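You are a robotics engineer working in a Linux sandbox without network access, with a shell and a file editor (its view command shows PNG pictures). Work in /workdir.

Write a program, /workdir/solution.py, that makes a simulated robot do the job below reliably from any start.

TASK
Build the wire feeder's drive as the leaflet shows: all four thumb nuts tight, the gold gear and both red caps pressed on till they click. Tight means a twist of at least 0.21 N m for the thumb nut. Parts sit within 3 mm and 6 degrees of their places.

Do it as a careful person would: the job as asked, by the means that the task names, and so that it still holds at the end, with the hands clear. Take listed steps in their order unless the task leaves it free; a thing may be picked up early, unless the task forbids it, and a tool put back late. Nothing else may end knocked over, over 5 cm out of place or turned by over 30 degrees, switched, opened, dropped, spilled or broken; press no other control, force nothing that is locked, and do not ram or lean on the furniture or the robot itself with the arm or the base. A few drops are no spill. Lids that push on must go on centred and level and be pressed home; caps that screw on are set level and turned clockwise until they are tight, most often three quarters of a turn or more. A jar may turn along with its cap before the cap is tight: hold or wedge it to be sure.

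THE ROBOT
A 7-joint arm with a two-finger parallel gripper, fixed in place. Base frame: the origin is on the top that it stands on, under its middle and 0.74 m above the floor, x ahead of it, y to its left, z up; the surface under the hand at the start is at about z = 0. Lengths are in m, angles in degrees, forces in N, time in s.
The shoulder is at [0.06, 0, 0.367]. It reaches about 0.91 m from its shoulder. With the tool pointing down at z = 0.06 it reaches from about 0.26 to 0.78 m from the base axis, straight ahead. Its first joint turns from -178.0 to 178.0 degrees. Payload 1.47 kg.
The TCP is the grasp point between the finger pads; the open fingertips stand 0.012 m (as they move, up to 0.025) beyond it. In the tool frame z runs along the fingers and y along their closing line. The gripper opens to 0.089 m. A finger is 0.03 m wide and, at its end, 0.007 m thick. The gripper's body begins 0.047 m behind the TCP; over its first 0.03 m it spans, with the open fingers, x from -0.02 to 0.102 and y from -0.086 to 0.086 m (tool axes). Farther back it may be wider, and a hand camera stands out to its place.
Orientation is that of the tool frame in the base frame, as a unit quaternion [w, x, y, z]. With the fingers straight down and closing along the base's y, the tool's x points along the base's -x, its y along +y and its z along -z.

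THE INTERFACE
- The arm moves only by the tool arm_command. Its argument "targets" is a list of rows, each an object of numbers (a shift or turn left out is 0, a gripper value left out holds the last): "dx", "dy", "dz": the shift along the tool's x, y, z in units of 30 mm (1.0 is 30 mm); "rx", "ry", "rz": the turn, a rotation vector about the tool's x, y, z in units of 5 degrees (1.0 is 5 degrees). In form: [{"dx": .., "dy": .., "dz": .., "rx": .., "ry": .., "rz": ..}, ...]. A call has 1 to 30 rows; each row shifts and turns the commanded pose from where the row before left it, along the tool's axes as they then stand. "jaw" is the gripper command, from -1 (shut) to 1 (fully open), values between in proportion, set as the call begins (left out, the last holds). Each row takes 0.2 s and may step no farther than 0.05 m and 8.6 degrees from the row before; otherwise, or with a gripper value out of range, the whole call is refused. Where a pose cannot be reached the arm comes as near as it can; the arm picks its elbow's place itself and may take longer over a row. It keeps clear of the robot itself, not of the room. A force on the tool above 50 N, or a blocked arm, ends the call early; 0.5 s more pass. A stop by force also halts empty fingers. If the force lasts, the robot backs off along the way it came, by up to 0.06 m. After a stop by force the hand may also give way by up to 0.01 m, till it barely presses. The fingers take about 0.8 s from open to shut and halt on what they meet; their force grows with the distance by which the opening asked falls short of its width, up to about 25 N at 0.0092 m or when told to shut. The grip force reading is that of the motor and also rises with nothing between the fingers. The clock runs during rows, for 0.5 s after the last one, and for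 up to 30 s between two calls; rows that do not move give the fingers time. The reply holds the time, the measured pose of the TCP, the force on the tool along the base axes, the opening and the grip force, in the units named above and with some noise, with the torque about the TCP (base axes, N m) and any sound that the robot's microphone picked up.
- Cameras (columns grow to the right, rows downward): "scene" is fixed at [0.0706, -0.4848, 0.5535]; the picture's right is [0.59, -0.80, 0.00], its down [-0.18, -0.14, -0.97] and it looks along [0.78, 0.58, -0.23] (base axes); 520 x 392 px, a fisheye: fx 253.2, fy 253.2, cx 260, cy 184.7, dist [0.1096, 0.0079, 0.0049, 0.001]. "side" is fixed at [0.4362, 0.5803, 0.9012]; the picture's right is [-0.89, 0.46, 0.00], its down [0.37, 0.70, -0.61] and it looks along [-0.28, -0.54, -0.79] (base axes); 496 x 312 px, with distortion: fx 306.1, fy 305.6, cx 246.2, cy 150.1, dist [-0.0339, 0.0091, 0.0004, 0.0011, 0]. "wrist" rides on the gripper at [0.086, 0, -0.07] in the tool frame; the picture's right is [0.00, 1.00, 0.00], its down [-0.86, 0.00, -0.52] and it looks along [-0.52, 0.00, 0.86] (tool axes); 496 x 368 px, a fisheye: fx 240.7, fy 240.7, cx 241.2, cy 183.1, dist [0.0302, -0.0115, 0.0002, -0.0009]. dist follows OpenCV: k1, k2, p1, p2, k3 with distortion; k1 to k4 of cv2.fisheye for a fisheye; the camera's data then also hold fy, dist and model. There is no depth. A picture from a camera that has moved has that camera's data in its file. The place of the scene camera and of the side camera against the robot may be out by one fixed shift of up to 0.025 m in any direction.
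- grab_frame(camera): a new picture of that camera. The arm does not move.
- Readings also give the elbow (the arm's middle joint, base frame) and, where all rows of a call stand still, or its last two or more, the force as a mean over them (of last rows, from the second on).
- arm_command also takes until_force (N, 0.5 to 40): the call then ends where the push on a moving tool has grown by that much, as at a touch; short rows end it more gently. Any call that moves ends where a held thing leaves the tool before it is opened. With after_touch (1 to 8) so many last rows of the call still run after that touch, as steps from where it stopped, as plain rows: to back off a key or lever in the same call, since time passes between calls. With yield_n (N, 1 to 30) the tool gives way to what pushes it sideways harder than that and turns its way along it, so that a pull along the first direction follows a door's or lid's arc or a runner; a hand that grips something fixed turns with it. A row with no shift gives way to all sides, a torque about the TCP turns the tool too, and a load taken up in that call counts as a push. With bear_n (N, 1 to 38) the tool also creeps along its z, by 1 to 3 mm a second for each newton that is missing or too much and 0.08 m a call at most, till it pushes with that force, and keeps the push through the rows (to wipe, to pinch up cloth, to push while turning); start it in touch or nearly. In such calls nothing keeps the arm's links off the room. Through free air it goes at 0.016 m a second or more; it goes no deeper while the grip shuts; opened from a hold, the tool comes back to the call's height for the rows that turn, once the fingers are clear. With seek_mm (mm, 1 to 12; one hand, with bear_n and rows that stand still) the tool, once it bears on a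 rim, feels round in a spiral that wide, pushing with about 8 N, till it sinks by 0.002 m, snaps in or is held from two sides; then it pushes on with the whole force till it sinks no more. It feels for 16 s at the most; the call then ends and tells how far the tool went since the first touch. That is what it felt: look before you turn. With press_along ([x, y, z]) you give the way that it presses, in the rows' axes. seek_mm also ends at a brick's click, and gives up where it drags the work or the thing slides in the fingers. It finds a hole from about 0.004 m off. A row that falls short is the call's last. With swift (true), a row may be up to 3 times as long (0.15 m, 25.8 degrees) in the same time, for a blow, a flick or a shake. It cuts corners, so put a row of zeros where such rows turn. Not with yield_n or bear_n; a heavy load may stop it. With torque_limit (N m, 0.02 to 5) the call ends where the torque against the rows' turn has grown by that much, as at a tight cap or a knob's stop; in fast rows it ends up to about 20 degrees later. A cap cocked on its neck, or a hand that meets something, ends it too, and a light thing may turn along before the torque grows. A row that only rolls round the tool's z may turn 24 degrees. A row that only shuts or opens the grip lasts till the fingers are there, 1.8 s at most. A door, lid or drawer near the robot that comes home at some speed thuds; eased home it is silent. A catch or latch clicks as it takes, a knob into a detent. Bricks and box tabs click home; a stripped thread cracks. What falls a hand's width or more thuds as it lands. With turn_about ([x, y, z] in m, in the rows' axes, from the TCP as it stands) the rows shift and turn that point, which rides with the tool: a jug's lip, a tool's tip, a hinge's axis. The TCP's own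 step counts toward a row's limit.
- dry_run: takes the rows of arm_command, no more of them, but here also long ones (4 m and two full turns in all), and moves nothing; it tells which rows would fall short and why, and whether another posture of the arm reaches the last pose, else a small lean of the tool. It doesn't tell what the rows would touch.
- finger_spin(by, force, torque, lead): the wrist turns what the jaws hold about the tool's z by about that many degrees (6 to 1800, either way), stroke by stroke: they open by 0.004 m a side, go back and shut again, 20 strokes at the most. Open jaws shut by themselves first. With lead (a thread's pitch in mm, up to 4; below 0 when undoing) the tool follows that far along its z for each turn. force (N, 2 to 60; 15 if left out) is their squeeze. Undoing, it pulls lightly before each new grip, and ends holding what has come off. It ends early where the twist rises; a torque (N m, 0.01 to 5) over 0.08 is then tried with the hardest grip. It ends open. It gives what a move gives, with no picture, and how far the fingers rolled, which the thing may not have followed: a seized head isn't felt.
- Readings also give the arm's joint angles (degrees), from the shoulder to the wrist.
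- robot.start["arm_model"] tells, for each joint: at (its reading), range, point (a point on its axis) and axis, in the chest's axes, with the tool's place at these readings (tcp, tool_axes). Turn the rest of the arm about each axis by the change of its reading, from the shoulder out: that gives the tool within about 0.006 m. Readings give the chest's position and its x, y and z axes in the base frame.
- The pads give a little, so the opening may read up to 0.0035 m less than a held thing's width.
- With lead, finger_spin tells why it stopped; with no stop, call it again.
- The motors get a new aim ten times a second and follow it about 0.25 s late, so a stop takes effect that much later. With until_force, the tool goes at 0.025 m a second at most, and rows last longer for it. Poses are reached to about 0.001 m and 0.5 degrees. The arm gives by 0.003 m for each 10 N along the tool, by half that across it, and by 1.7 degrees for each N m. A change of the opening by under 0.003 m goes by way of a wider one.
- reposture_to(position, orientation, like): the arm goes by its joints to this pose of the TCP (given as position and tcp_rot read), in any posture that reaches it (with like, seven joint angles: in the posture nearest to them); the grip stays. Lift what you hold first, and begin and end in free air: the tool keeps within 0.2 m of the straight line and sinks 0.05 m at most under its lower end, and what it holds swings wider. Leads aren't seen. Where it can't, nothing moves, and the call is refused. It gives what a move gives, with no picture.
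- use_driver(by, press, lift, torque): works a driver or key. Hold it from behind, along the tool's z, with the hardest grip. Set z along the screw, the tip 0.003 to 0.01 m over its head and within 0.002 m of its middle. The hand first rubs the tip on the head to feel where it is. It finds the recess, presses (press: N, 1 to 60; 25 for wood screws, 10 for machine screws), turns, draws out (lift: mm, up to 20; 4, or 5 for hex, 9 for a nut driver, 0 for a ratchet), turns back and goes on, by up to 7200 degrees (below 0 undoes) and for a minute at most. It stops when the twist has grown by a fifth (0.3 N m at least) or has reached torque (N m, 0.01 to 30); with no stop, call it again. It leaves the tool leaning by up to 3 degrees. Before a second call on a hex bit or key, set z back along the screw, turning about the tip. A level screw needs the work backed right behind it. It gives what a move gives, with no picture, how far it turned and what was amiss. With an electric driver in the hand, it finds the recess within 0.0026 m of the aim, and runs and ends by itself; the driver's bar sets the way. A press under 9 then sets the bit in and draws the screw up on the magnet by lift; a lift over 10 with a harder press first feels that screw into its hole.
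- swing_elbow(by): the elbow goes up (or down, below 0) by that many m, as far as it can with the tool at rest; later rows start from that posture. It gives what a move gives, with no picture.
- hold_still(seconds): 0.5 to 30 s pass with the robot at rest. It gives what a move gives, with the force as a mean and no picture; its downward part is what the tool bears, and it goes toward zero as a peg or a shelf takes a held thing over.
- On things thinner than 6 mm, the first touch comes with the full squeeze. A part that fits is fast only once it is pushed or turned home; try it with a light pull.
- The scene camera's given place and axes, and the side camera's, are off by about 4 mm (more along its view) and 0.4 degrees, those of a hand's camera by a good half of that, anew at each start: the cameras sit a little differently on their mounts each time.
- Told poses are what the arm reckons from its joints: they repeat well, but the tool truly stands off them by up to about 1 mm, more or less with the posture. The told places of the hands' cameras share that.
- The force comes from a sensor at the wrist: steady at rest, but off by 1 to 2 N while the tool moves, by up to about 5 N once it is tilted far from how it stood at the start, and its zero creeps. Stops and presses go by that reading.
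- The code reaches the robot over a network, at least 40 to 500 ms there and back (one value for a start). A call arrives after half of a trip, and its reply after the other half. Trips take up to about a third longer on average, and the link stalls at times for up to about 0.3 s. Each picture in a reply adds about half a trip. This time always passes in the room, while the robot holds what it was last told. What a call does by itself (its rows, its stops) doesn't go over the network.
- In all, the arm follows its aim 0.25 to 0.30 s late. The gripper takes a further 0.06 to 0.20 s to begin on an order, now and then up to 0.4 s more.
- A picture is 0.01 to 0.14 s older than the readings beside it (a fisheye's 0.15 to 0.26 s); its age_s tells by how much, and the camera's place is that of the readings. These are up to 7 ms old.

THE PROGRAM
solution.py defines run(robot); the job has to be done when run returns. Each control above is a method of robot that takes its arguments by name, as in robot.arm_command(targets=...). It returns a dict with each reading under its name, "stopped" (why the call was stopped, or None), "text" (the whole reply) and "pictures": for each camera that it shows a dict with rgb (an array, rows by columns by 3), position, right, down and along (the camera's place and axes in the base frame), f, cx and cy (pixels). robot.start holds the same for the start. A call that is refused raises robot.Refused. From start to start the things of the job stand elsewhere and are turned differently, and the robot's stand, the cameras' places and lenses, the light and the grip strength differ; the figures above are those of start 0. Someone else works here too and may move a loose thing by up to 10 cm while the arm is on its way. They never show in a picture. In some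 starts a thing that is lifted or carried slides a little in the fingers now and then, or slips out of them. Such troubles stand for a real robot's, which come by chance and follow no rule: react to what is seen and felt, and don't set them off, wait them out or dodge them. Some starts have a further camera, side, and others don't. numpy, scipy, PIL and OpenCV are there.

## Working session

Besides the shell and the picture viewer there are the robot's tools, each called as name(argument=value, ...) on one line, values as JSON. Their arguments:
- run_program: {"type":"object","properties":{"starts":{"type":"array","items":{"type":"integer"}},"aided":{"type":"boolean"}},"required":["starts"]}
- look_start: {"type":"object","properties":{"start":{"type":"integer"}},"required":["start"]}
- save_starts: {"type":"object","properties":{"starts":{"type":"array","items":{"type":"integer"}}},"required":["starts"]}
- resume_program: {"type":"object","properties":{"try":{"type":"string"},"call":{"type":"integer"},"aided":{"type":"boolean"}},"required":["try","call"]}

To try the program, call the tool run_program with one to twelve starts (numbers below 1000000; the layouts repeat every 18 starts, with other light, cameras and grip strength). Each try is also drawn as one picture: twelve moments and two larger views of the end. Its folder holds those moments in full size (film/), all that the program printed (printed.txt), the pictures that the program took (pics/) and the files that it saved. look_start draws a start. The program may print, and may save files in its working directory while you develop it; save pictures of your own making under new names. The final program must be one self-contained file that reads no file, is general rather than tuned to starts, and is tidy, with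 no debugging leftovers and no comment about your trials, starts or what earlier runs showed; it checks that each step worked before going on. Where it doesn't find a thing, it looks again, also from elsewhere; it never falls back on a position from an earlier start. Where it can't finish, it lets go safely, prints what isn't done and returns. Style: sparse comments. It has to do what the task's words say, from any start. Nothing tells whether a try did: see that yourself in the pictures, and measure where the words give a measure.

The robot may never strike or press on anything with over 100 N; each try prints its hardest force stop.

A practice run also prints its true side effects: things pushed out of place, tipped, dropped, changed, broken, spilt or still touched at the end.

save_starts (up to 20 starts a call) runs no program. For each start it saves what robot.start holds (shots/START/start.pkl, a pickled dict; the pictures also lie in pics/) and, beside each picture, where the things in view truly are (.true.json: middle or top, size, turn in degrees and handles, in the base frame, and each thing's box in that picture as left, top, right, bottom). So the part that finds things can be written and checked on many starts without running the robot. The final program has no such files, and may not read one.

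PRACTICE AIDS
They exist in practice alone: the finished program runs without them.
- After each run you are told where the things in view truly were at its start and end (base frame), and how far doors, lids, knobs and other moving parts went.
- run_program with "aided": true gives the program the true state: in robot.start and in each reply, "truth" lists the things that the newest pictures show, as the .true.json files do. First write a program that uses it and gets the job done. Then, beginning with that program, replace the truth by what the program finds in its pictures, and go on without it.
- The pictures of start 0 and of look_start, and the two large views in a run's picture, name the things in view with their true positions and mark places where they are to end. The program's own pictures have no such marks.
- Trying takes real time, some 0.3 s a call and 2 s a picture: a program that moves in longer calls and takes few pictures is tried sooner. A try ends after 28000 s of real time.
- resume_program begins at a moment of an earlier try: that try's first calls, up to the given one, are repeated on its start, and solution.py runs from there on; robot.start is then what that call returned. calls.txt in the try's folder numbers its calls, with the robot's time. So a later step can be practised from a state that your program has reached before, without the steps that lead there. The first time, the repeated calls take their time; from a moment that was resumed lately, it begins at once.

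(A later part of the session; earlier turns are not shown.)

```bash
cd /workdir && cat src/c_body.py src/d_view.py src/e_scene.py
```

```text
# ---------------------------------------------------------------- the robot's body

OPEN, ALOFT, NEAR = 88.8, 205, 282
SHOULDER, CAMERA = np.array([60.0, 0, 367]), np.array([86.0, 0, -70])
AXES = np.eye(3)[[2, 1, 2, 1, 2, 1, 2]]
LINKS = np.array([[0, 0, 0], [0, 0, 0], [52.5, 0, 293], [-77.5, 0, 342.5], [0, 0, 0], [-76, 0, 246.8], [0, 0, 0]])
LIMITS = np.array([[-168, 168], [-110, 112], [-168, 168], [44, 180], [-168, 168], [-92, 170], [-168, 168.0]])
LEEWAY = np.array([5, 4, 5, 1, 5, 2, 6])
RANGES = {0: (NEAR - 3, 999), 1: (0, 480), -1: (0, 480)}   # how far from the first joint each side is used
STAND = (box(-150, 141, -128, 215, 70, 104) + rod(116, 0, 70) + rod(60, 104, 430, 60)
         + rod(40, 104, 1000, -105, 175))


def tip(gap):
    """How far the fingertips stand beyond the TCP."""
    return np.sqrt(55 ** 2 - (35.465 - (OPEN - gap) / 2) ** 2) - 30.04


def gripper(gap):
    end, inner = tip(gap), gap / 2
    finger = (box(-15, 15, inner, inner + 7.3, end - 17, end) + box(-15, 15, inner, inner + 12.5, end - 40, end - 17)
              + box(-16, 16, inner, inner + 20, end - 54, end - 40)
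              + box(-18, 18, inner + 2, inner + 43, -80, end - 54))
    return finger + finger.at(turn(z=180)) + box(-27, 27, -56, 56, -90, -47)


@lru_cache
def hand_points(gap):
    """Points on the hand's surface, in the tool frame."""
    fingers = gripper(gap)
    rest = (rod(44, -150, -90) + rod(44, -200, -150) + box(-62, -30, -25, 25, -135, -90)
            + box(72, 116, -22, 22, -107, -63) + box(35, 90, -15, 15, -135, -95))
    points = fingers.edges(4)[:, :3]
    return np.vstack([points[points[:, 2] > tip(gap) - 41], fingers.edges(14)[:, :3], *fingers.corners,
                      rest.edges(20)[:, :3], *rest.corners[2:]])


def room(poses, gap, obstacles, load=None):
    """The least distance of the hand and its load from the obstacles, less an allowance for all but the fingers."""
    points = hand_points(round(gap))
    allowance = 6 * ramp(tip(gap) - points[:, 2], 30, 70)
    if load:
        points, allowance = np.vstack([points, load.rim]), np.r_[allowance, np.full(len(load.rim), 2)]
    return min((obstacles.near(pose[:3, 3], 230).distance(apply(pose, points)) - allowance).min() for pose in poses)


def azimuth(point):
    return atan(point[1] - SHOULDER[1], point[0] - SHOULDER[0])


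def radius(point):
    return norm(point[:2] - SHOULDER[:2])


def polar(bearing, distance, height, twist=0.0, roll=0.0, tilt=0.0):
    """A tool pose round the first joint; at twist 0 the camera stands outward."""
    return (shift(*SHOULDER[:2]) @ turn(z=bearing) @ shift(distance, 0, height)
            @ turn(roll, tilt) @ turn(z=twist) @ DOWN)


def unpolar(pose):
    bearing = azimuth(pose[:3, 3])
    local = turn(z=-bearing) @ pose @ DOWN
    axis = np.array([-local[1, 2], local[0, 2]])
    leaning = axis / max(norm(axis), 1e-9) * atan(norm(axis), local[2, 2])
    return np.array([bearing, radius(pose[:3, 3]), pose[2, 3], heading(turn(*-leaning) @ local), *leaning])


def sweep(*corners):
    """Polar coordinates, one row of the arm apart, that lead from the first corner through the others."""
    way = []
    for start, end in zip(corners, corners[1:]):
        change = end - start
        length = norm(change[:3] * [np.radians(max(start[1], end[1])), 1, 1])
        leaning = np.radians(max(norm(start[4:]), norm(end[4:])))
        turning = np.hypot(change[0] + change[3], norm(change[4:]) + leaning * abs(change[0]))
        way += list(np.linspace(start, end, 1 + int(np.ceil(max(length / 46, turning / 7.5) - 1e-3)))[1:])
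    return way


def chain(joints):
    """The tool's pose, and each joint's place and axis."""
    pose, places, axes = shift(*SHOULDER), [], []
    for angle, axis, link in zip(joints, AXES, LINKS):
        places.append(pose[:3, 3])
        axes.append(pose[:3, :3] @ axis)
        pose = pose @ turn(*angle * axis) @ shift(*link)
    return pose @ turn(z=180), np.array(places), np.array(axes)


def jacobian(pose, places, axes):
    return np.hstack([np.cross(axes, pose[:3, 3] - places) / 300, axes])


def agility(joints):
    """Near zero where axes line up, so that the tool can't be steered finely."""
    return np.linalg.svd(jacobian(*chain(joints)), compute_uv=False)[-1]


def track(joints, poses):
    """The joint angles with which the arm would follow the poses, or None where it can't."""
    path = [np.array(joints, float)]
    low, high = np.minimum(LIMITS[:, 0], path[0] - LEEWAY), np.maximum(LIMITS[:, 1], path[0] + LEEWAY)
    for goal in poses:
        joints = path[-1]
        for _ in range(20):
            pose, places, axes = chain(joints)
            error = np.r_[(goal - pose)[:3, 3] / 300, cv2.Rodrigues(goal[:3, :3] @ pose[:3, :3].T)[0][:, 0]]
            if norm(error) < 0.003:
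                break
            slopes = jacobian(pose, places, axes)
            change = np.degrees(slopes @ np.linalg.solve(slopes.T @ slopes + 2e-4 * np.eye(6), error))
            joints = joints + change / max(1, np.abs(change).max() / 20)
        if norm(error) >= 0.003 or (joints < low).any() or (joints > high).any():
            return None
        path.append(joints)
    return path


def gate(side, bearing, twist=0.0):
    """The pose and joints at which the arm takes up a posture.

    Side 0 has the elbow up. Sides 1 and -1 have it to the left or right, with the wrist
    turned over, which reaches close to the stand.
    """
    if side:
        pose = polar(bearing, 330, 255, twist)
        joints = [bearing + 66 * side, 63, -103 * side, 129, -119 * side, -82, 116 * side - twist]
    else:
        pose, joints = polar(bearing, NEAR, ALOFT, twist), [bearing, -24, 0, 163, 0, 41, -twist]
    path = track(np.clip(joints, *LIMITS.T), [pose])
    return pose, path and path[-1]


def strain(side, joints):
    """Above zero where the joints have strayed from a side's posture."""
    if side:
        return max(abs(joints[4] + 95 * side) - 47, joints[5] + 20, 15 - joints[1], joints[3] - 172 - 13 * side)
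    return abs(joints[4]) - 75


def arm_room(joints, obstacles):
    """The least distance of the arm's links from the obstacles."""
    _, places, _ = chain(joints)
    elbow, wrist = places[3], places[4]
    return obstacles.distance(np.vstack([np.linspace(elbow, wrist, 6), 0.3 * SHOULDER + 0.7 * elbow])).min() - 58


# ---------------------------------------------------------------- pictures

def blur(image, sigma):
    return cv2.GaussianBlur(image.astype(np.float32), (0, 0), sigma)


def disc(size):
    return cv2.getStructuringElement(cv2.MORPH_ELLIPSE, (2 * int(round(size)) + 1,) * 2)


def sample(image, pixels):
    pixels = np.asarray(pixels, np.float32)
    if pixels.ndim == 2:
        return cv2.remap(image, pixels[None], None, cv2.INTER_LINEAR)[0]
    return cv2.remap(image, pixels, None, cv2.INTER_LINEAR)


class View:
    """A picture of the wrist camera; mount corrects the camera's told pose."""

    def __init__(self, picture, tool, gap, mount):
        self.rgb = np.asarray(picture["rgb"])
        self.focal = np.array([picture["f"], picture.get("fy", picture["f"])])
        self.centre = np.array([picture["cx"], picture["cy"]])
        self.distortion = np.r_[np.asarray(picture["dist"])[3::-1], 1]
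        left, _, right = np.linalg.svd(np.array([picture["right"], picture["down"], picture["along"]]).T)
        self.told = shift(*1000 * np.asarray(picture["position"]))
        self.told[:3, :3] = left @ right
        self.tool, self.mount = tool, mount
        self.hand = gripper(gap).at(tool)
        self.smooth = blur(self.rgb, 0.7)
        self.log = np.log(self.smooth + 10)
        red, green, blue = np.moveaxis(self.log, 2, 0)
        self.tint = np.dstack([red - blue, green - (red + blue) / 2, (red + green + blue) / 3])
        self.pixels = np.dstack(np.meshgrid(np.arange(self.rgb.shape[1]), np.arange(self.rgb.shape[0])))
        self.lit = (norm((self.pixels - self.centre) / self.focal) < 0.98).astype(np.float32)

    @property
    def pose(self):
        return self.told @ self.mount

    @property
    def eye(self):
        return self.pose[:3, 3]

    def lens(self, points):
        off_axis = np.hypot(points[..., 0], points[..., 1]) + 1e-9
        angle = np.arctan2(off_axis, points[..., 2])
        bent = angle * np.polyval(self.distortion, np.minimum(angle, 1.5) ** 2)
        return points[..., :2] * (bent / off_axis)[..., None] * self.focal + self.centre

    def project(self, points):
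        return self.lens(apply(inv(self.pose), points))

    def rays(self, pixels):
        flat = (pixels - self.centre) / self.focal
        angle = bent = norm(flat)[..., None] + 1e-9
        for _ in range(4):
            angle = bent / np.polyval(self.distortion, angle ** 2)
        return np.concatenate([flat * np.sin(angle) / bent, np.cos(angle)], -1) @ self.pose[:3, :3].T

    def unblocked(self, shape):
        """A mask of the pixels that see past the hand and the shape."""
        coarse = self.pixels[::3, ::3] + 1
        far = self.eye + 3000 * self.rays(coarse).reshape(-1, 3)
        hidden = (self.hand + shape).hides(self.eye, far).reshape(coarse.shape[:2])
        hidden = np.kron(hidden, np.ones((3, 3), np.uint8))[:self.lit.shape[0], :self.lit.shape[1]]
        return self.lit * (cv2.dilate(hidden, disc(1)) == 0)

    def outline(self, shape, pose, screen, spacing=4.0):
        """The shape's edges, in its own frame, that this picture shows past the screen."""
        eye = apply(inv(pose), self.eye)
        step = 2 ** round(np.log2(spacing * norm(eye) / self.focal[0]))
        edges = shape.edges(step, eye)
        edges = edges[~shape.core.hides(eye, edges[:, :3])]
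        points = apply(pose, edges[:, :3])
        return edges[(sample(self.lit, self.project(points)) > 0.99) & ~(self.hand + screen).hides(self.eye, points)]

    def trace(self, edges, to_camera, reach):
        """Looks across each edge for the picture's own: its pixel, normal and a weight."""
        pixels = self.lens(apply(to_camera, edges[:, :3]))
        along = self.lens(apply(to_camera, edges[:, :3] + 0.1 * edges[:, 3:])) - pixels
        along /= norm(along)[:, None] + 1e-9
        normals = along[:, ::-1] * [-1, 1]
        offsets = np.arange(-reach - 1, reach + 1.1, 0.5)
        line = pixels[:, None] + normals[:, None] * offsets[:, None]
        profile = sum(sample(self.smooth, line + k * along[:, None]) for k in (-1, 0, 1)) / 3
        slope = norm(profile[:, 2:] - profile[:, :-2]) / (profile.mean((1, 2))[:, None] + 25)
        before, here, after = slope[:, :-2], slope[:, 1:-1], slope[:, 2:]
        peaks = here * (here >= before) * (here >= after)
        best = np.arange(len(peaks)), (peaks * np.exp(-(offsets[2:-2] / reach) ** 2)).argmax(1)
        fine = 0.25 * (before - after)[best] / np.minimum((before - 2 * here + after)[best], -1e-6)
        found = pixels + normals * (offsets[2:-2][best[1]] + np.clip(fine, -0.25, 0.25))[:, None]
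        return found, normals, ramp(peaks[best], 0.025, 0.09)


def fit(views, shape, model, spread, reaches, screen=Shape()):
    """Fits a shape's edges. model(x, view) is its pose in the view's camera; x is near zero, within spread.

    Returns x and the share of the edges that the pictures confirm.
    """
    spread = np.asarray(spread, float)
    x, support = np.zeros(len(spread)), 0.0
    for reach in reaches:
        traces = []
        for view in views:
            edges = view.outline(shape, view.pose @ model(x, view), screen)
            if len(edges):
                traces.append((view, edges[:, :3], *view.trace(edges, model(x, view), reach)))
        if sum(len(t[1]) for t in traces) < 10:
            return x, 0.0

        def misfit(values):
            return np.concatenate([((view.lens(apply(model(values, view), points)) - found) * normals).sum(1)
                                   for view, points, found, normals, _ in traces])

        strength, error = np.concatenate([t[4] for t in traces]), misfit(x)
        slopes = np.array([misfit(x + 0.01 * unit) - error for unit in np.eye(len(x))]).T / 0.01
        for scale in (reach, reach / 2, reach / 4, reach / 4):
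            weighted = slopes.T * strength / (1 + (error / scale) ** 2)
            change = -np.linalg.solve(weighted @ slopes + np.diag(spread ** -2), weighted @ error + x / spread ** 2)
            x, error = x + change, error + slopes @ change
        support = np.mean(strength * ramp(np.abs(error), 1.5, 0.5))
    return x, support


def fit_flat(views, shape, pose, reaches, screen=Shape(), spread=(10, 10, 10)):
    """Fits a shape that may slide and turn on a level surface."""
    def slid(x):
        return shift(*pose[:2, 3] + x[:2]) @ turn(z=x[2]) @ shift(*-pose[:2, 3]) @ pose

    x, support = fit(views, shape, lambda x, view: inv(view.pose) @ slid(x), spread, reaches, screen)
    return slid(x), support


class Grid:
    """A square, level grid of points."""

    def __init__(self, centre, half, cell):
        self.cell, self.count = cell, int(half / cell)
        self.corner = np.asarray(centre[:2]) - self.count * cell
        steps = np.arange(2 * self.count + 1) * cell
        x, y = np.meshgrid(self.corner[0] + steps, self.corner[1] + steps)
        self.height = centre[2]
        self.points = np.dstack([x, y, np.full(x.shape, self.height)])

    def cells(self, points, eye):
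        """Where the points appear on the grid from the eye, as column and row."""
        flat = eye[:2] + (points[:, :2] - eye[:2]) * (eye[2] - self.height) / (eye[2] - points[:, 2:])
        return (flat - self.corner) / self.cell

    def blend(self, views, layers, masks):
        """The mean of the views' layers on the grid, favouring steep views, and its weight."""
        total = weights = 0
        for view, layer, mask in zip(views, layers, masks):
            pixels = view.project(self.points)
            weight = (sample(mask, pixels) > 0.99) * ((view.eye[2] - self.height) / norm(self.points - view.eye)) ** 6
            total, weights = total + (sample(layer, pixels).T * weight.T).T, weights + weight
        return (total.T / (weights.T + 1e-6)).T.astype(np.float32), weights


# ---------------------------------------------------------------- the bench

def bench_tint(views):
    """The bench is the bluest large surface in reach."""
    tints = np.vstack([view.tint[view.unblocked(STAND) > 0][::20] for view in views])
    tint = np.median(tints[tints[:, 0] < np.percentile(tints[:, 0], 20)], 0)
    for _ in range(5):
        tint = tints[(np.abs(tints - tint) < [0.08, 0.03, 0.6]).all(1)].mean(0)
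    return tint


def against_bench(view, tint, mask):
    """Each pixel's tint less that of the bench round it."""
    small, usable = view.tint[::4, ::4], mask[::4, ::4]
    ground = tint
    for tolerance in ([0.09, 0.03, 0.7], [0.06, 0.02, 0.4], [0.05, 0.02, 0.3]):
        weight = usable * (np.abs(small - ground) < tolerance).all(2)
        ground = (blur(small * weight[..., None], 7) + 0.002 * tint) / (blur(weight, 7) + 0.002)[..., None]
    return view.tint - cv2.resize(ground.astype(np.float32), view.tint.shape[1::-1])


def unlike_bench(difference):
    warm, green, light = np.moveaxis(difference, 2, 0)
    return np.maximum.reduce([ramp(warm - 1.5 * np.minimum(green, 0), 0.05, 0.14), ramp(np.abs(green), 0.04, 0.1),
                              ramp(-warm, 0.15, 0.3), ramp(light, 0.2, 0.4)])


def best_match(grid, layer, patches):
    """The pose on the grid at which weighted rectangles (x0, x1, y0, y1, weight) gather the most of the layer."""
    around = Grid((0, 0, 0), 1.3 * np.abs(np.array(patches)[:, :4]).max(), grid.cell).points
    best = -np.inf, None
    for yaw in range(0, 360, 4):
        x, y, _ = np.moveaxis(apply(turn(z=-yaw), around), 2, 0)
        areas = [((x > x0) & (x < x1) & (y > y0) & (y < y1), weight) for x0, x1, y0, y1, weight in patches]
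        kernel = sum(area * weight / area.sum() for area, weight in areas)
        _, score, _, (column, row) = cv2.minMaxLoc(cv2.filter2D(layer, -1, kernel, borderType=cv2.BORDER_CONSTANT))
        if score > best[0]:
            best = score, shift(*grid.points[row, column]) @ turn(z=yaw)
    return best


class Bench:
    """The bench and what stays put on it: the plate, the leaflet, the wall behind it and other tall things."""

    def __init__(self, views):
        self.tint = bench_tint(views)
        masks = [view.unblocked(STAND.grown(5)) for view in views]
        differences = [against_bench(view, self.tint, mask) for view, mask in zip(views, masks)]
        unlike = [unlike_bench(difference) for difference in differences]
        grid = self.grid = Grid((*SHOULDER[:2], 0), 1100, 5)
        covered, weight = grid.blend(views, unlike, masks)
        bare = cv2.morphologyEx(np.uint8((covered < 0.7) & (weight > 0)), cv2.MORPH_OPEN, disc(4))
        _, labels, stats, _ = cv2.connectedComponentsWithStats(bare)
        hull = cv2.convexHull(cv2.findNonZero(np.uint8(labels == 1 + stats[1:, cv2.CC_STAT_AREA].argmax())))
        top = cv2.fillConvexPoly(np.zeros_like(bare), hull, 1)
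        self.margins = grid.cell * cv2.distanceTransform(top, cv2.DIST_L2, 3)
        self.spots = grid.points[::4, ::4][grid.cell * cv2.distanceTransform(bare * top, cv2.DIST_L2, 3)[::4, ::4] > 35]

        raised = Grid((*SHOULDER[:2], PLATE_HEIGHT), 1100, 5)
        bright, _ = raised.blend(views, [np.clip(d[..., 2], -0.4, 0.25) for d in differences], masks)
        _, plate = best_match(raised, np.where(top, bright, 0.15), [
            (-105, 105, -72, 62, 1), (-125, -105, -72, 62, -0.25), (105, 125, -72, 62, -0.25),
            (-105, 105, -92, -72, -0.25), (-105, 105, 62, 82, -0.25), (-18, 18, 65, 120, -0.1)])
        fits = [fit_flat(views, PLATE, plate @ way, (6, 4, 3, 2), STAND) for way in (np.eye(4), shift(0, -10) @ turn(z=180))]
        self.plate, self.plate_support = max(fits, key=lambda found: found[1])

        covered, _ = grid.blend(views, unlike, [view.unblocked(STAND + self.housing.grown(5)) for view in views])
        _, leaflet = best_match(grid, np.where(top, covered, 0.5), [
            (-212, 212, 0, 50, 1), (-212, 212, -30, 0, -0.6), (-290, -230, -10, 30, -0.2), (230, 290, -10, 30, -0.2)])
        self.leaflet, self.leaflet_support = fit_flat(views, LEAFLET, leaflet, (20, 12, 8, 5, 3), STAND, (40, 40, 10))

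        centre, size, angle = cv2.minAreaRect(np.float32(grid.points[top > 0, :2]))
        wall = max((shift(*centre) @ turn(z=angle + 90 * k) @ shift(size[k % 2] / 2) for k in range(4)),
                   key=lambda rim: rim[:3, 0] @ self.leaflet[:3, 1])
        self.tall = (LEAFLET + LEAFLET_PROP).at(self.leaflet) + box(10, 300, -999, 999, 0, 999).at(wall)
        covered, _ = grid.blend(views, unlike, [view.unblocked(self.fixed.grown(12)) for view in views])
        depth = grid.cell * cv2.distanceTransform(np.uint8((covered > 0.85) & (self.margins > 15)), cv2.DIST_L2, 5)
        while depth.max() > 45:
            point, size = grid.points[np.unravel_index(depth.argmax(), depth.shape)], depth.max()
            self.tall += rod(size, 0, 60, *point[:2]) + rod(size - 6, 60, 160, *point[:2])
            depth[norm(grid.points - point) + depth < size + 14] = 0

    @property
    def housing(self):
        return (HOUSING + STUDS).at(self.plate)

    @property
    def fixed(self):
        return STAND + self.housing + self.tall

    def margin(self, points):
        """How far the points lie inside the bench's edge."""
        return sample(self.margins, (np.asarray(points)[..., :2] - self.grid.corner) / self.grid.cell)
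```

```bash
cd /workdir && cat src/f_find.py
```

```text
# ---------------------------------------------------------------- finding parts

PLAUSIBLE, LIKELY, STRAY, SURE = 0.36, 0.47, 0.53, 0.58
GREYS = ("black", "steel", "white")
FAMILIES = (("red",), ("green",), ("blue",), ("yellow",), GREYS)


class Sight:
    """A view sorted into the colours of the parts."""

    def __init__(self, view, tint, screen):
        self.view, self.screen = view, screen
        self.mask = view.unblocked(screen)
        difference = against_bench(view, tint, self.mask)
        warm, green, self.light = np.moveaxis(difference, 2, 0).copy()
        self.unlike = unlike_bench(difference)
        self.contrast = np.exp(self.light / 2)[..., None] * np.dstack([warm, 2 * green, 1 - np.exp(-self.light / 2)])
        glare = ramp(view.smooth[..., :2].min(2), 200, 240)
        golden = warm - green + 0.25 * glare
        self.layers = {"yellow": ramp(green, 0.03, 0.09) * ramp(golden, 0.2, 0.32),
                       "green": ramp(green, 0.06, 0.18) * ramp(golden, 0.15, 0.05),
                       "red": ramp(-green, 0.1, 0.22) * ramp(warm, 0.3, 0.5),
                       "blue": ramp(-warm, 0.15, 0.35)}
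        coloured = cv2.dilate(np.maximum.reduce(list(self.layers.values())), disc(1))
        grey = np.maximum(self.unlike, ramp(-self.light, 0.7, 1.1)) * (1 - coloured)
        self.layers["black"] = grey * ramp(self.light, 0.2, 0.05)
        metal, creamy = grey * (0.4 + 0.6 * ramp(self.light, -0.4, -0.1)), ramp(blur(green, 1.5), -0.014, 0.002)
        self.layers["steel"] = metal * (1 - 0.4 * creamy)
        self.layers["white"] = metal * (0.6 + 0.4 * creamy)

    def pixel_size(self, point):
        return norm(point - self.view.eye) / self.view.focal[0]

    def seen(self, points):
        return sample(self.mask, self.view.project(points)).mean()

    def worth(self, point):
        steepness = self.view.eye[2] / norm(point - self.view.eye)
        return self.seen(Grid(point, 25, 5).points) ** 3 * steepness / self.pixel_size(point)


class Patch:
    """A sight round a point, laid flat, on which poses are rated at many shifts at once."""

    def __init__(self, sight, grid, colour, neighbours=Shape()):
        self.eye, self.grid = sight.view.eye, grid
        pixels = sight.view.project(grid.points)
        mask = sample(sight.mask, pixels)
        mask.flat[neighbours.hides(self.eye, 2 * grid.points.reshape(-1, 3) - self.eye)] = 0
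        own = sample(sight.layers[colour], pixels)
        self.inside = mask * (2 * own - 1)
        self.outside = mask * (1 - own - np.maximum(own, sample(sight.unlike, pixels)))
        self.mask, self.light, self.contrast = mask, sample(sight.light, pixels), sample(sight.contrast, pixels)
        self.softness = np.hypot(1.1 * sight.pixel_size(grid.points[grid.count, grid.count]) / grid.cell, 0.5)
        down, right = np.gradient(blur(sample(sight.view.log, pixels), 0.8), axis=(0, 1))
        slopes = np.array([norm(right * np.sin(a) - down * np.cos(a)) for a in np.arange(8) * np.pi / 8])
        slopes = np.maximum(slopes - 0.5 * np.roll(slopes, 4, 0), 0)
        self.edges = (mask * slopes / (slopes + 0.06) + 0.3 * (1 - mask)).astype(np.float32)

    def rate(self, shape, pose, reach):
        """How well the colour and the edges agree, for each shift of up to reach cells."""
        def gather(image, *index):
            windows = np.lib.stride_tricks.sliding_window_view(image, (2 * reach + 1,) * 2, (-2, -1))
            rows, columns = (np.clip(i - reach, 0, windows.shape[-3] - 1) for i in index[-2:])
            return windows[(*index[:-2], rows, columns)].sum(0) / max(len(rows), 1)

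        def spread_over(area):
            rows, columns = np.nonzero(area)
            chosen = (np.arange(min(120, len(rows))) * 0.618034 % 1 * len(rows)).astype(int)
            return rows[chosen], columns[chosen]

        eye = apply(inv(pose), self.eye)
        body, hole = np.zeros((2, *self.inside.shape), np.uint8)
        for (own, half, _), corners in zip(shape.solids, shape.corners):
            hull = cv2.convexHull(np.int32(16 * self.grid.cells(apply(pose, corners), self.eye)))
            is_hole = half[2] == 0 and not shape.core.hides(eye, [own[:3, 3]])[0]
            cv2.fillConvexPoly(hole if is_hole else body, hull, 1, shift=4)
        inside = spread_over(cv2.erode(body, disc(1)) > hole)
        ring = spread_over(cv2.dilate(body, disc(1 + 4 / self.grid.cell)) > body)
        colour = gather(self.inside, *inside) + gather(self.outside, *ring)
        if hole.any():
            colour -= 0.5 * ramp(gather(self.light, *inside) - gather(self.light, *spread_over(hole)), 0.1, -0.1)

        edges = shape.edges(4, eye)
        edges = edges[~shape.core.hides(eye, edges[:, :3])]
        cells = self.grid.cells(apply(pose, edges[:, :3]), self.eye)
        along = self.grid.cells(apply(pose, edges[:, :3] + edges[:, 3:]), self.eye) - cells
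        bins = np.rint(atan(along[:, 1], along[:, 0]) / 22.5).astype(int) % 8
        return colour / 2, gather(self.edges, bins, *np.rint(cells.T[::-1]).astype(int))

    def explain(self, kind, pose):
        """The share of the contrast in and round its silhouette that the part accounts for."""
        cells = self.grid.cells(apply(pose, kind.corners), self.eye)[:, ::-1]
        window = tuple(slice(max(0, int(low) - 6), max(9, int(high) + 8)) for low, high in zip(cells.min(0), cells.max(0)))
        points = self.grid.points[window]
        layers = kind.shape.at(pose).paint(self.eye, points.reshape(-1, 3)).reshape(-1, *points.shape[:2])
        layers[-1] *= kind is ARM
        used = cv2.dilate(layers[0], disc(6 / self.grid.cell)) * self.mask[window] > 0.99
        if used.sum() < 40:
            return 0.0
        shadow = blur(layers[0], 4 / self.grid.cell) * (1 - layers[0])
        mix = np.array([blur(layer, self.softness)[used] for layer in (*layers, shadow, 1 - layers[0])]).T
        seen = blur(self.contrast[window], 0.5)[used]
        rest = seen - mix @ np.linalg.solve(mix.T @ mix + 0.5 * np.eye(len(mix.T)), mix.T @ seen)
        return 1 - np.sqrt((rest.var(0).sum() + 3e-4) / (seen.var(0).sum() + 3e-4))


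def identify(sights, point, kinds, fallen, known, neighbours):
    """The part, of those kinds, that best explains the pictures near a point."""
    sights = sorted(sights, key=lambda sight: -sight.worth(point))[:3]
    sights = [sight for sight in sights if sight.worth(point) >= 0.4 * sights[0].worth(point)]
    views, pixel = [sight.view for sight in sights], sights[0].pixel_size(point)
    grid = Grid(point, 85, np.clip(0.7 * pixel, 1.2, 2))
    reach, screen = int(20 / grid.cell), sights[0].screen.near(point, 150) + neighbours
    patches = {colour: [Patch(sight, grid, colour, neighbours) for sight in sights]
               for colour in {kind.colour for kind in kinds}}

    def rating(kind, pose, cells):
        return np.mean([patch.rate(kind.shape, pose, cells) for patch in patches[kind.colour]], 0)

    def belief(guess):
        return (guess.score - 0.04 * pixel * (lean(guess.pose) > 10) - 0.05 * (lean(guess.pose) > 170)
                + max((thing.lead for thing in known if thing.matches(guess)), default=0))

    def fitted(kind, pose):
        pose, support = fit_flat(views, kind.shape, pose, (3, 2, 2), screen)
        explained = np.mean([patch.explain(kind, pose) for patch in patches[kind.colour]])
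        score = rating(kind, pose, 0).ravel() @ (0.27, 0.2) + 0.53 * explained
        return Thing(kind, pose, score + 0.3 * (support - 0.6) * (kind is CAP))

    guesses = []
    for kind in kinds:
        for rest in ((0, 0, 0), *(kind.tipped if kind in fallen else ())):
            best = {}
            for yaw in range(0, 360 if any(rest) and rest != ON_HEAD else kind.period or 1, 6 if kind is ARM else 12):
                pose = shift(*point[:2]) @ turn(z=yaw) @ kind.resting(turn(*rest))
                _, score, _, cell = cv2.minMaxLoc(rating(kind, pose, reach).sum(0))
                if score > best.get(yaw // 90, Thing(kind, pose, -9)).score:
                    best[yaw // 90] = Thing(kind, shift(*(np.array(cell) - reach) * grid.cell) @ pose, score)
            guesses += best.values()
    guesses.sort(key=lambda guess: 0.2 * (lean(guess.pose) > 10) - guess.score)
    guesses = [fitted(guess.kind, guess.pose) for guess in guesses[:12] if guess.score > guesses[0].score - 0.35]
    guesses += [fitted(guess.kind, guess.pose @ turn(z=180)) for guess in sorted(guesses, key=belief)[-2:]
                if guess.kind.shape is GUIDE and abs(guess.pose[2, 0]) < 0.1]
    best = max(guesses, key=belief)
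    if best.kind is NUT and NUT in fallen and lean(best.pose) < 10:
        # A nut has the same outline either way up; only its collar tells.
        flipped = fitted(NUT, best.upturned)
        if fit_flat(views, COLLAR, flipped.pose, (2,), screen, (0.1, 0.1, 0.1))[1] > 0.47:
            best = flipped
    rival = max((belief(guess) for guess in guesses if not best.matches(guess)), default=0)
    return replace(best, lead=min(belief(best) - rival, 0.1) / max(1, pixel) ** 2)


def seeds(grid, layer, wanted):
    """Points from which to look for parts, each with the score to beat: the peaks, then the rest of each blob."""
    strength = blur(layer, 2)
    peaks = strength >= cv2.dilate(strength, disc(4))
    ranks = (strength + peaks) * (wanted & (strength > 0.3) & (peaks | (layer > 0.8)))
    while ranks.any():
        best = np.unravel_index(ranks.argmax(), ranks.shape)
        yield grid.points[best], PLAUSIBLE if peaks[best] else LIKELY
        cv2.circle(ranks, (int(best[1]), int(best[0])), int(20 / grid.cell), 0, -1)


def find_parts(sights, bench, centre, reach, fallen=(), known=()):
    """The parts on the bench within reach of the centre."""
    grid = Grid((*centre[:2], 14), reach + 40, 4)
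    stacks = [np.dstack([np.maximum.reduce([sight.layers[colour] for colour in family]) for family in FAMILIES])
              for sight in sights]
    layers, _ = grid.blend([sight.view for sight in sights], stacks, [sight.mask for sight in sights])
    wanted = (bench.margin(grid.points) > 12) & (norm(grid.points[..., :2] - centre[:2]) < reach)
    found = []
    for family, layer in zip(FAMILIES, np.moveaxis(layers, 2, 0).copy()):
        kinds = [kind for kind in KINDS if kind.colour in family]
        for point, least in islice(seeds(grid, layer, wanted), 40):
            eye = max(sights, key=lambda sight: sight.worth(point)).view.eye
            neighbours = union(thing.shape for thing in found if thing.score > SURE).near(point, 70).grown(1)
            if neighbours.grown(2).hides(eye, [2 * point - eye])[0]:
                continue
            thing = identify(sights, point, kinds, fallen, known, neighbours)
            rivals = [other for other in found if other.shape.distance([thing.middle])[0] < 4]
            if (thing.score > max([least] + [other.score for other in rivals])
                    and max(sight.seen(thing.rim) for sight in sights) > 0.6):
                found = [other for other in found if other not in rivals] + [thing]
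    return found


def find_load(sight, load):
    """How far a held part sits from where it should, across the fingers and along them."""
    view, kind = sight.view, load.kind
    patch = Patch(sight, Grid(apply(view.tool, load.middle), 85, 1.0), kind.colour)

    def fitted(start, spread):
        def slid(x):
            return view.tool @ shift(x[0], 0, start + x[1]) @ load.pose

        x, support = fit([view], kind.shape, lambda x, _: inv(view.pose) @ slid(x), spread, (4, 2, 2))
        return np.sum(patch.rate(kind.shape, slid(x), 0)) + support, x[0], start + x[1]

    slides = [fitted(start, (0.7, 2)) for start in (-6, 4, 8, 12, 16)]
    return max([fitted(0, (2, 0.3))] + [(score - 0.15, x, z) for score, x, z in slides if abs(z) > 3])[1:]


def hole_height(views, pose):
    """How far over its foot the middle guide shows its wire hole, a faint warm dot."""
    side = np.sign(apply(inv(pose), views[0].eye)[0])
    y, z = np.meshgrid(np.arange(-5, 5.1, 0.25), np.arange(3, 36.6, 0.25))
    points = apply(pose, np.dstack([np.full(y.shape, 10 * side), y, z]))
    face = sum(sample(np.float32(view.rgb @ (1, 0, -0.5)), view.project(points)) for view in views)
    dots = (blur(face, 3) - blur(face, 7)) * (np.abs(y) < 1.3) * (np.abs(np.abs(z - z.mean()) - 10) < 2.5)
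    return z.flat[dots.argmax()]


class Assembly:
    """Pictures of the plate, in which parts are found however they lie on what stands there."""

    def __init__(self, views, bench):
        self.views, self.plate, self.random = views, bench.plate, np.random.default_rng()
        self.sights = [Sight(view, bench.tint, STAND) for view in views]

    def placer(self, kind, point, cell, standing):
        """A function that shifts a pose to where it agrees best, and marks it down if it floats or sinks in."""
        patches = [Patch(sight, Grid(point, 60 + 20 * cell, cell), kind.colour) for sight in self.sights]
        weight, standing = 0.15 if kind.colour in ("white", "steel") else 0.4, standing.near(point, 70)

        def place(pose, reach):
            colour, edges = np.mean([patch.rate(kind.shape, pose, reach) for patch in patches], 0)
            _, score, _, best = cv2.minMaxLoc(weight * colour + (1 - weight) * edges)
            thing = Thing(kind, shift(*(np.array(best) - reach) * cell) @ pose)
            sunk = np.mean(standing.distance(0.7 * thing.rim + 0.3 * thing.middle) < 0)
            return replace(thing, score=score - 0.7 * sunk - max(0, abs(standing.distance(thing.rim).min()) - 4) / 100)

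        return place

    def refined(self, guess, standing):
        """The best pose that random nudges and a fit of its edges lead to."""
        kind, place = guess.kind, self.placer(guess.kind, guess.middle, 1.5, standing)

        def nudged(x):
            return guess.pose @ shift(*kind.middle + x[:3]) @ turn(*4 * x[3:]) @ shift(*-kind.middle)

        guess = place(guess.pose, 1)
        for spread in np.linspace(5, 1.5, 80):
            guess = max(guess, place(nudged(self.random.normal(0, spread, 6)), 6))
        x, support = fit(self.views, kind.shape, lambda x, view: inv(view.pose) @ nudged(x), [2.5] * 6, (4, 3, 2, 2),
                         standing.near(guess.middle, 70))
        thing = place(nudged(x), 0)
        return replace(thing, score=0.6 * thing.score + 0.5 * support)

    def stray(self, kind, standing):
        guesses = []
        for point in apply(self.plate, list(product(range(-80, 81, 40), (-45, -5, 35), (10, 20, 30)))):
            place = self.placer(kind, point, 2.5, standing)
            guesses.append(max(place(shift(*point) @ turn(*rotation) @ shift(*-kind.middle), 9)
                               for rotation in Rotation.random(70, self.random).as_rotvec(degrees=True)))
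        seated = [Thing(kind, self.plate @ place) for other, place in STEPS[:len(GUIDES)] if other is kind]
        return max(self.refined(guess, standing) for guess in sorted(guesses)[-12:] + seated)

    def shows(self, guide, standing):
        """Whether a guide stands straight in its pocket."""
        def fitted(start):
            def tipped(x, view):
                return inv(view.pose) @ guide.pose @ shift(z=4) @ turn(*start + x) @ shift(z=norm(start + x) / 6 - 4)

            x, support = fit(self.views, guide.kind.shape, tipped, (4, 4), (3, 2, 2), standing.near(guide.middle, 70))
            straight = norm(start + x) < 5
            return support + 0.1 * straight, straight and support > 0.35

        return max(fitted(np.array(start)) for start in product((0, -12, 12), repeat=2))[1]
```

```bash
cd /workdir && cat src/g_arm.py src/h_grip.py
```

```text
# ---------------------------------------------------------------- moving the arm

class Trouble(Exception):
    """A step went wrong; another try may mend it."""


def row(step):
    values = np.r_[step[:3, 3] / 30, rotvec(step) / 5].round(5)
    return dict(zip(("dx", "dy", "dz", "rx", "ry", "rz"), values.tolist()))


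def close_to(pose, other, distance, angle):
    error = inv(pose) @ other
    return norm(error[:3, 3]) < distance and norm(rotvec(error)) < angle


def raised(pose, height):
    return shift(z=max(0, height - pose[2, 3])) @ pose


def line(start, end, step=45.0):
    change = inv(start) @ end
    count = int(max(norm(change[:3, 3]) / step, norm(rotvec(change)) / 7.5)) + 1
    return [start @ shift(*change[:3, 3] * i / count) @ turn(*rotvec(change) * i / count) for i in range(1, count + 1)]


def between(start, end, share):
    """Joint angles on the way from one posture to another, with the tool kept aloft."""
    joints = start + min(1, share) * (end - start)
    for _ in range(8):
        pose, places, axes = chain(joints)
        if pose[2, 3] > ALOFT - 2:
            break
        rise = np.cross(axes, pose[:3, 3] - places)[:, 2] * (0, min(start[5], end[5]) < 0, 0, 1, 0, 0, 0)
        joints = joints + np.clip(np.degrees(rise * (ALOFT - pose[2, 3]) / (rise @ rise)), -8, 8)
    return joints


class Arm:
    """The robot, with the pose that its rows start from and the part that it holds."""

    def __init__(self, robot):
        self.robot, self.mount = robot, np.eye(4)
        self.obstacles, self.ground, self.dead_ends = STAND, Shape(), []
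        self.load, self.width, self.clicked = None, 0.0, False
        self.read(robot.start)

    @property
    def side(self):
        return min((1, -1, 0), key=lambda side: max(10, strain(side, self.joints)))

    @property
    def holds(self):
        return self.gap > self.width - 5 and self.squeeze > 3

    def read(self, reply, aim=None):
        w, x, y, z = reply["tcp_rot"]
        self.pose = self.aim = shift(*1000 * np.array(reply["position"]))
        self.pose[:3, :3] = Rotation.from_quat([x, y, z, w]).as_matrix()
        self.joints, self.gap = np.array(reply["joint angles"], float), 1000 * reply["finger_gap"]
        self.twist, self.squeeze, self.stopped = reply["wrist_torque"][2], reply["gripper_force"], reply.get("stopped")
        self.clicked |= any(sound in str(reply.get("heard")) for sound in ("snap", "click"))
        if aim is not None and close_to(self.pose, aim, 2, 1):
            error = inv(self.pose) @ aim
            self.aim = self.pose @ shift(*0.8 * error[:3, 3]) @ turn(*0.8 * rotvec(error))
        if self.load and not self.holds:
            raise Trouble(f"the {self.load.kind.name} slipped out of the fingers")

    def follow(self, poses, gap=None, **options):
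        """Runs through the poses and tells whether it got to the last."""
        if gap is not None:
            options["jaw"] = float(np.clip(2 * gap / OPEN - 1, -1, 1))
        for first in range(0, len(poses), 30):
            batch = poses[first:first + 30]
            rows = [row(inv(a) @ b) for a, b in zip([self.aim] + batch, batch)]
            self.read(self.robot.arm_command(targets=rows, **options), batch[-1])
            if self.stopped or not close_to(self.pose, batch[-1], 6, 3):
                return False
        return True

    def travel(self, poses, gap=None):
        if not self.follow(poses, gap):
            self.dead_ends.append((self.side, poses[-1]))
            raise Trouble("the arm fell short of its aim")

    def move(self, goal, gap=None):
        self.travel(line(self.aim, goal), gap)

    def feel(self, goal, force=5, gap=None):
        """Moves gently toward the goal and tells whether it touched something."""
        self.follow([self.aim] * 2 * (gap is not None) + line(self.aim, goal, 10), gap, until_force=force)
        return bool(self.stopped)

    def press(self, force, rows=3, **options):
        self.follow([self.aim] * rows, bear_n=force, **options)

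    def grip(self, gap):
        self.follow([self.aim], gap)

    def look(self):
        self.read(self.robot.hold_still(seconds=0.5))
        return View(self.robot.grab_frame(camera="wrist")["pictures"]["wrist"], self.pose, self.gap, self.mount)

    def swing(self, joints):
        """Goes by the joints, in hops that get shorter where the robot refuses one."""
        start, done = self.joints, 0
        hop = 1.001 / (1 + np.abs(joints - start)[:6].max() // 42)
        while done < 1:
            stop = between(start, joints, done + hop)
            pose = chain(stop)[0]
            x, y, z, w = Rotation.from_matrix(pose[:3, :3]).as_quat().tolist()
            try:
                self.read(self.robot.reposture_to(position=(pose[:3, 3] / 1000).tolist(), orientation=[w, x, y, z],
                                                  like=stop.tolist()), pose)
            except self.robot.Refused:
                if (hop := 0.7 * hop) < 0.02:
                    raise
                continue
            if np.abs(self.joints - stop).max() > 40:
                raise Trouble("the arm didn't take up its posture")
            done += hop

    def postures(self, side, joints, poses):
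        """The joints along the poses, if the arm can follow them clear of the obstacles, keeping to a given side."""
        nearest, farthest = RANGES.get(side, (0, 999))
        if not nearest < radius(apply(poses[-1], (0, 0, -120))) < farthest:
            return None
        path = track(joints, poses)
        if not path or min(arm_room(q, self.obstacles) for q in path[:0:-2]) < 0:
            return None
        if side == 0 and agility(path[-1]) < 0.19:
            return None
        if side is not None and max(strain(side, q) for q in path) > max(0, strain(side, joints) + 3):
            return None
        return path

    def reaches(self, pose):
        end = unpolar(pose)
        for side in (0, -1, 1):
            start, joints = gate(side, end[0])
            poses = [polar(*where) for where in np.linspace(unpolar(start), end, 6)]
            if joints is not None and self.postures(side, joints, poses):
                return True
        return False

    def leg(self, side, pose, joints, goals, gap):
        """Poses that lead to the first goal, as low as is safe, if the arm can go on to the other goals."""
        if any(side == other and close_to(goals[0], end, 20, 15) for other, end in self.dead_ends):
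            return None
        start, end = unpolar(pose), unpolar(goals[0])
        end[3] = start[3] + joints[6] - wrap(start[3] + joints[6] - end[3])
        everything = self.obstacles + self.ground
        least = min(0, room([pose, goals[0]], gap, self.obstacles, self.load) - 1)
        for lane in (0, 300, 350):
            detour = [np.array([where[0], lane, where[2], where[3], 0, 0]) for where in (start, end) if lane]
            way = np.array([start] + sweep(start, *detour, end))
            if not self.postures(side, joints, [polar(*where) for where in way[::3]] + goals):
                continue
            for where in way:
                while (free := room([polar(*where)], gap, everything, self.load)) < 11 and where[2] < 260:
                    where[2] += 16 - free
            way[:, 2] = maximum_filter1d(way[:, 2], 3)
            poses = [polar(*where) for where in sweep(start, *way, end)] or goals[:1]
            if room(poses, gap, self.obstacles, self.load) > least and self.postures(side, joints, poses + goals):
                return poses
        return None

    def can_swing(self, start, end, gap):
        """Whether the arm may go from one set of joint angles to another."""
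        path = [start] + [between(start, end, share) for share in np.linspace(0.1, 1, 10)]
        return (room([chain(joints)[0] for joints in path], gap, self.obstacles.grown(15) + self.ground, self.load) > 0
                and min(arm_room(joints, self.obstacles) for joints in path) > 0)

    def route(self, goals, gap):
        """A way to the goals: rows, the gates to pass by the joints, and rows again."""
        if direct := self.leg(self.side, self.aim, self.joints, goals, gap):
            return direct, [], []
        here, there = unpolar(self.aim), unpolar(goals[0])
        exits = [self.leg(None, self.aim, self.joints, [pose], gap)
                 for pose in (raised(self.aim, ALOFT), polar(here[0], 320, ALOFT, here[3]), raised(self.aim, 140))]
        likely = 1 if there[3] > 45 else -1
        bearings = sorted(range(-80, 81, 20), key=lambda b: (b - here[0]) ** 2 + (b - there[0]) ** 2)
        for side, bearing in product((0, likely, -likely), bearings):
            sides = [side] if side == self.side else list(dict.fromkeys((self.side, 0, side)))
            gates = [(s, *gate(s, bearing, np.clip(there[3], 40 * s - 45, 40 * s + 45))) for s in sides]
            stops = [joints for _, _, joints in gates]
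            if any(joints is None for joints in stops) or not (last := self.leg(*gates[-1], goals, gap)):
                continue
            if all(self.can_swing(a, b, gap) for a, b in zip(stops, stops[1:])):
                for first in [self.leg(self.side, self.aim, self.joints, [gates[0][1]], gap)] + exits:
                    if first and self.can_swing(track(self.joints, first)[-1], stops[0], gap):
                        return first, gates, last
        return None

    def go(self, goal, gap=None, then=()):
        """Travels to the goal, in a posture that also reaches the poses in then."""
        while not (route := self.route([goal, *then], self.gap if gap is None else gap)):
            higher = shift(z=40) @ self.aim
            if higher[2, 3] > 200 or room([higher], self.gap, self.obstacles) < 0 or not self.follow([higher]):
                raise Trouble("the arm found no way")
        first, gates, last = route
        self.travel(first, gap)
        for _, pose, joints in gates:
            if np.abs(self.joints - joints).max() > 15 or not close_to(self.aim, pose, 3, 1):
                self.swing(joints)
        self.travel(last)

    def roll_room(self, direction):
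        """How far the hand can roll about its own axis; positive is clockwise from above."""
        side, joints, angle = self.side, self.joints, 0
        least = np.clip(room([self.pose], self.gap, self.obstacles) - 3, 3, 12)
        while direction * (self.joints[6] + angle) < LIMITS[6, 1] - 5:
            pose = self.pose @ turn(z=angle + 10 * direction)
            path = self.postures(None, joints, [pose])
            if (not path or strain(side, path[-1]) > max(0, strain(side, self.joints) + 1)
                    or room([pose], self.gap, self.obstacles) < least):
                break
            joints, angle = path[-1], angle + 10 * direction
        return angle

    def roll(self, angle, gap, sink=0.0, step=16, **options):
        """Sets the fingers, sinks, and then rolls the hand; tells how far it got."""
        count = int(np.ceil(abs(angle) / step))
        lowered = self.aim @ shift(z=sink)
        self.follow([self.aim] * 3 + [lowered @ turn(z=a) for a in np.linspace(0, angle, count + 1)], gap, **options)
        return angle / 2 + wrap(heading(inv(lowered) @ self.pose) - angle / 2)


# ---------------------------------------------------------------- grips

APPROACH = 50
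TILTS = (-60, -50, -30, -15, 0, 15, 30, 40)
NARROW, RELEASE, WIDE = 4, 6, 12    # how much wider than a part the fingers stand


@dataclass
class Grip:
    tool: np.ndarray            # the tool's pose as it shuts
    held: np.ndarray            # the part's pose in the tool
    width: float
    cost: float
    seat: np.ndarray = None     # the part's pose on the plate; None if it has to be set down and gripped anew
    opening: float = 0.0

    def __lt__(self, other):
        return self.cost < other.cost

    @property
    def before(self):
        return self.tool @ shift(z=-APPROACH)


def spun(thing):
    return [thing.pose @ turn(z=angle) for angle in range(0, 360, thing.kind.period or 10)]


def holds(kind):
    """The part's poses in the tool with which it can be fitted."""
    return [inv(shift(kind.offset, 0, kind.tips + tip(kind.width)) @ turn(z=flip) @ DOWN)
            for flip in ((0, 180) if kind.offset or kind.period == 360 else (0,))]


def fitting_grips(thing, seats):
    if lean(thing.pose) < 10:
        for seat, pose in product(seats, spun(thing)):
            yield Grip(pose @ inv(seat.held), seat.held, seat.width, seat.cost, seat.seat)


def landing(kind, held):
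    """What it costs to set a held part down, upright or else on its side, and the tool's tilt for that."""
    tilts = np.arange(-62, 41, 2)
    x, y, z = -np.outer(held[0, :3], np.sin(np.radians(tilts))) - np.outer(held[2, :3], np.cos(np.radians(tilts)))
    off_upright = atan(np.hypot(x, y), z)
    off_side = atan(np.hypot(x, z), np.abs(y)) if kind.period else off_upright - 90
    costs = np.minimum((3 * off_upright / kind.width) ** 2, 24 + (3 * off_side / kind.width) ** 2) + tilts ** 2 / 500
    return costs.min(), tilts[costs.argmin()]


def pinches(thing, slope):
    """The lines along which a part can be pinched: their frame, the width, points of touch, what sticks out."""
    for solid in thing.shape.solids:
        own, half, is_rod = solid
        rest = Shape(other for other in thing.shape.solids if other is not solid).edges(2)[:, :3]
        for way in [turn(z=angle) for angle in range(0, 360, 18 if is_rod else 90)] + [turn(x=90), turn(x=-90)]:
            x, y, z = (own @ way)[:3, 1]
            size = np.abs(half @ way[:3, :3])
            if is_rod:
                size = half * (0, 1, 1) if way[2, 2] > 0.5 else size * (0.7, 1, 0.7)
            if half.min() >= 5 and abs(z) < slope:
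                face = size * np.array(list(product(np.linspace(-1, 1, 13), [0], np.linspace(-1, 1, 13))))
                frame = tool_pose(own[:3, 3], atan(y, x) + 90) @ turn(x=-atan(z, np.hypot(x, y)))
                yield frame, 2 * size[1], apply(own @ way, face), rest


def regrips(thing, slope=0.15, depths=(9,)):
    """Grips for bringing a part into the open or standing it up."""
    corners = thing.corners

    def grounded(tips, width):
        lowest = apply(tips, list(product((-15, 15), (-width / 2 - 13, width / 2 + 13), [0])))[:, 2].min()
        return tips @ shift(z=max(0, corners[:, 2].min() + 1.5 - lowest) / tips[2, 2])

    for (frame, width, face, rest), tilt, depth in product(pinches(thing, slope), TILTS, depths):
        centred, options = frame @ turn(y=-tilt) @ shift(z=depth), []
        cost, later = landing(thing.kind, inv(centred) @ thing.pose)
        up = tool_pose((0, 0, 0), 0, later)[2, :3]
        for aside in range(-20, 21, 4):
            local = inv(grounded(centred @ shift(aside), width))
            touch, snag = apply(local, face), apply(local, rest)
            touch = touch[(np.abs(touch[:, 0]) < 12.5) & (touch[:, 2] < -1.5)]
            snag = (np.abs(snag[:, 0]) < 17) & (np.abs(snag[:, 1]) > width / 2 + 2.5) & (snag[:, 2] < 1.5)
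            if len(touch) and (span := norm(np.ptp(touch, axis=0))) > 4 and not snag.any():
                drop = max(0, (apply(local, corners) @ up).min() + 15 * abs(up[0]))
                options.append((40 / span + (drop + 9 - depth) / 3 + (touch[:, 0].mean() / 7) ** 2, aside))
        for (flaw, aside), roll in product(sorted(options)[:1 if tilt else 5], (0, -8, 8, -16, 16)):
            tips = grounded(centred @ shift(aside) @ turn(x=roll), width)
            if -apply(inv(tips), face)[:, 2].min() > abs(roll) * width / 45:
                yield Grip(tips @ shift(z=-tip(width)), inv(tips @ turn(x=-roll) @ shift(z=-tip(width))) @ thing.pose,
                           width, cost + flaw + tilt ** 2 / 500 + abs(roll) / 2.5 + ((width - 25) / 15) ** 2)
```

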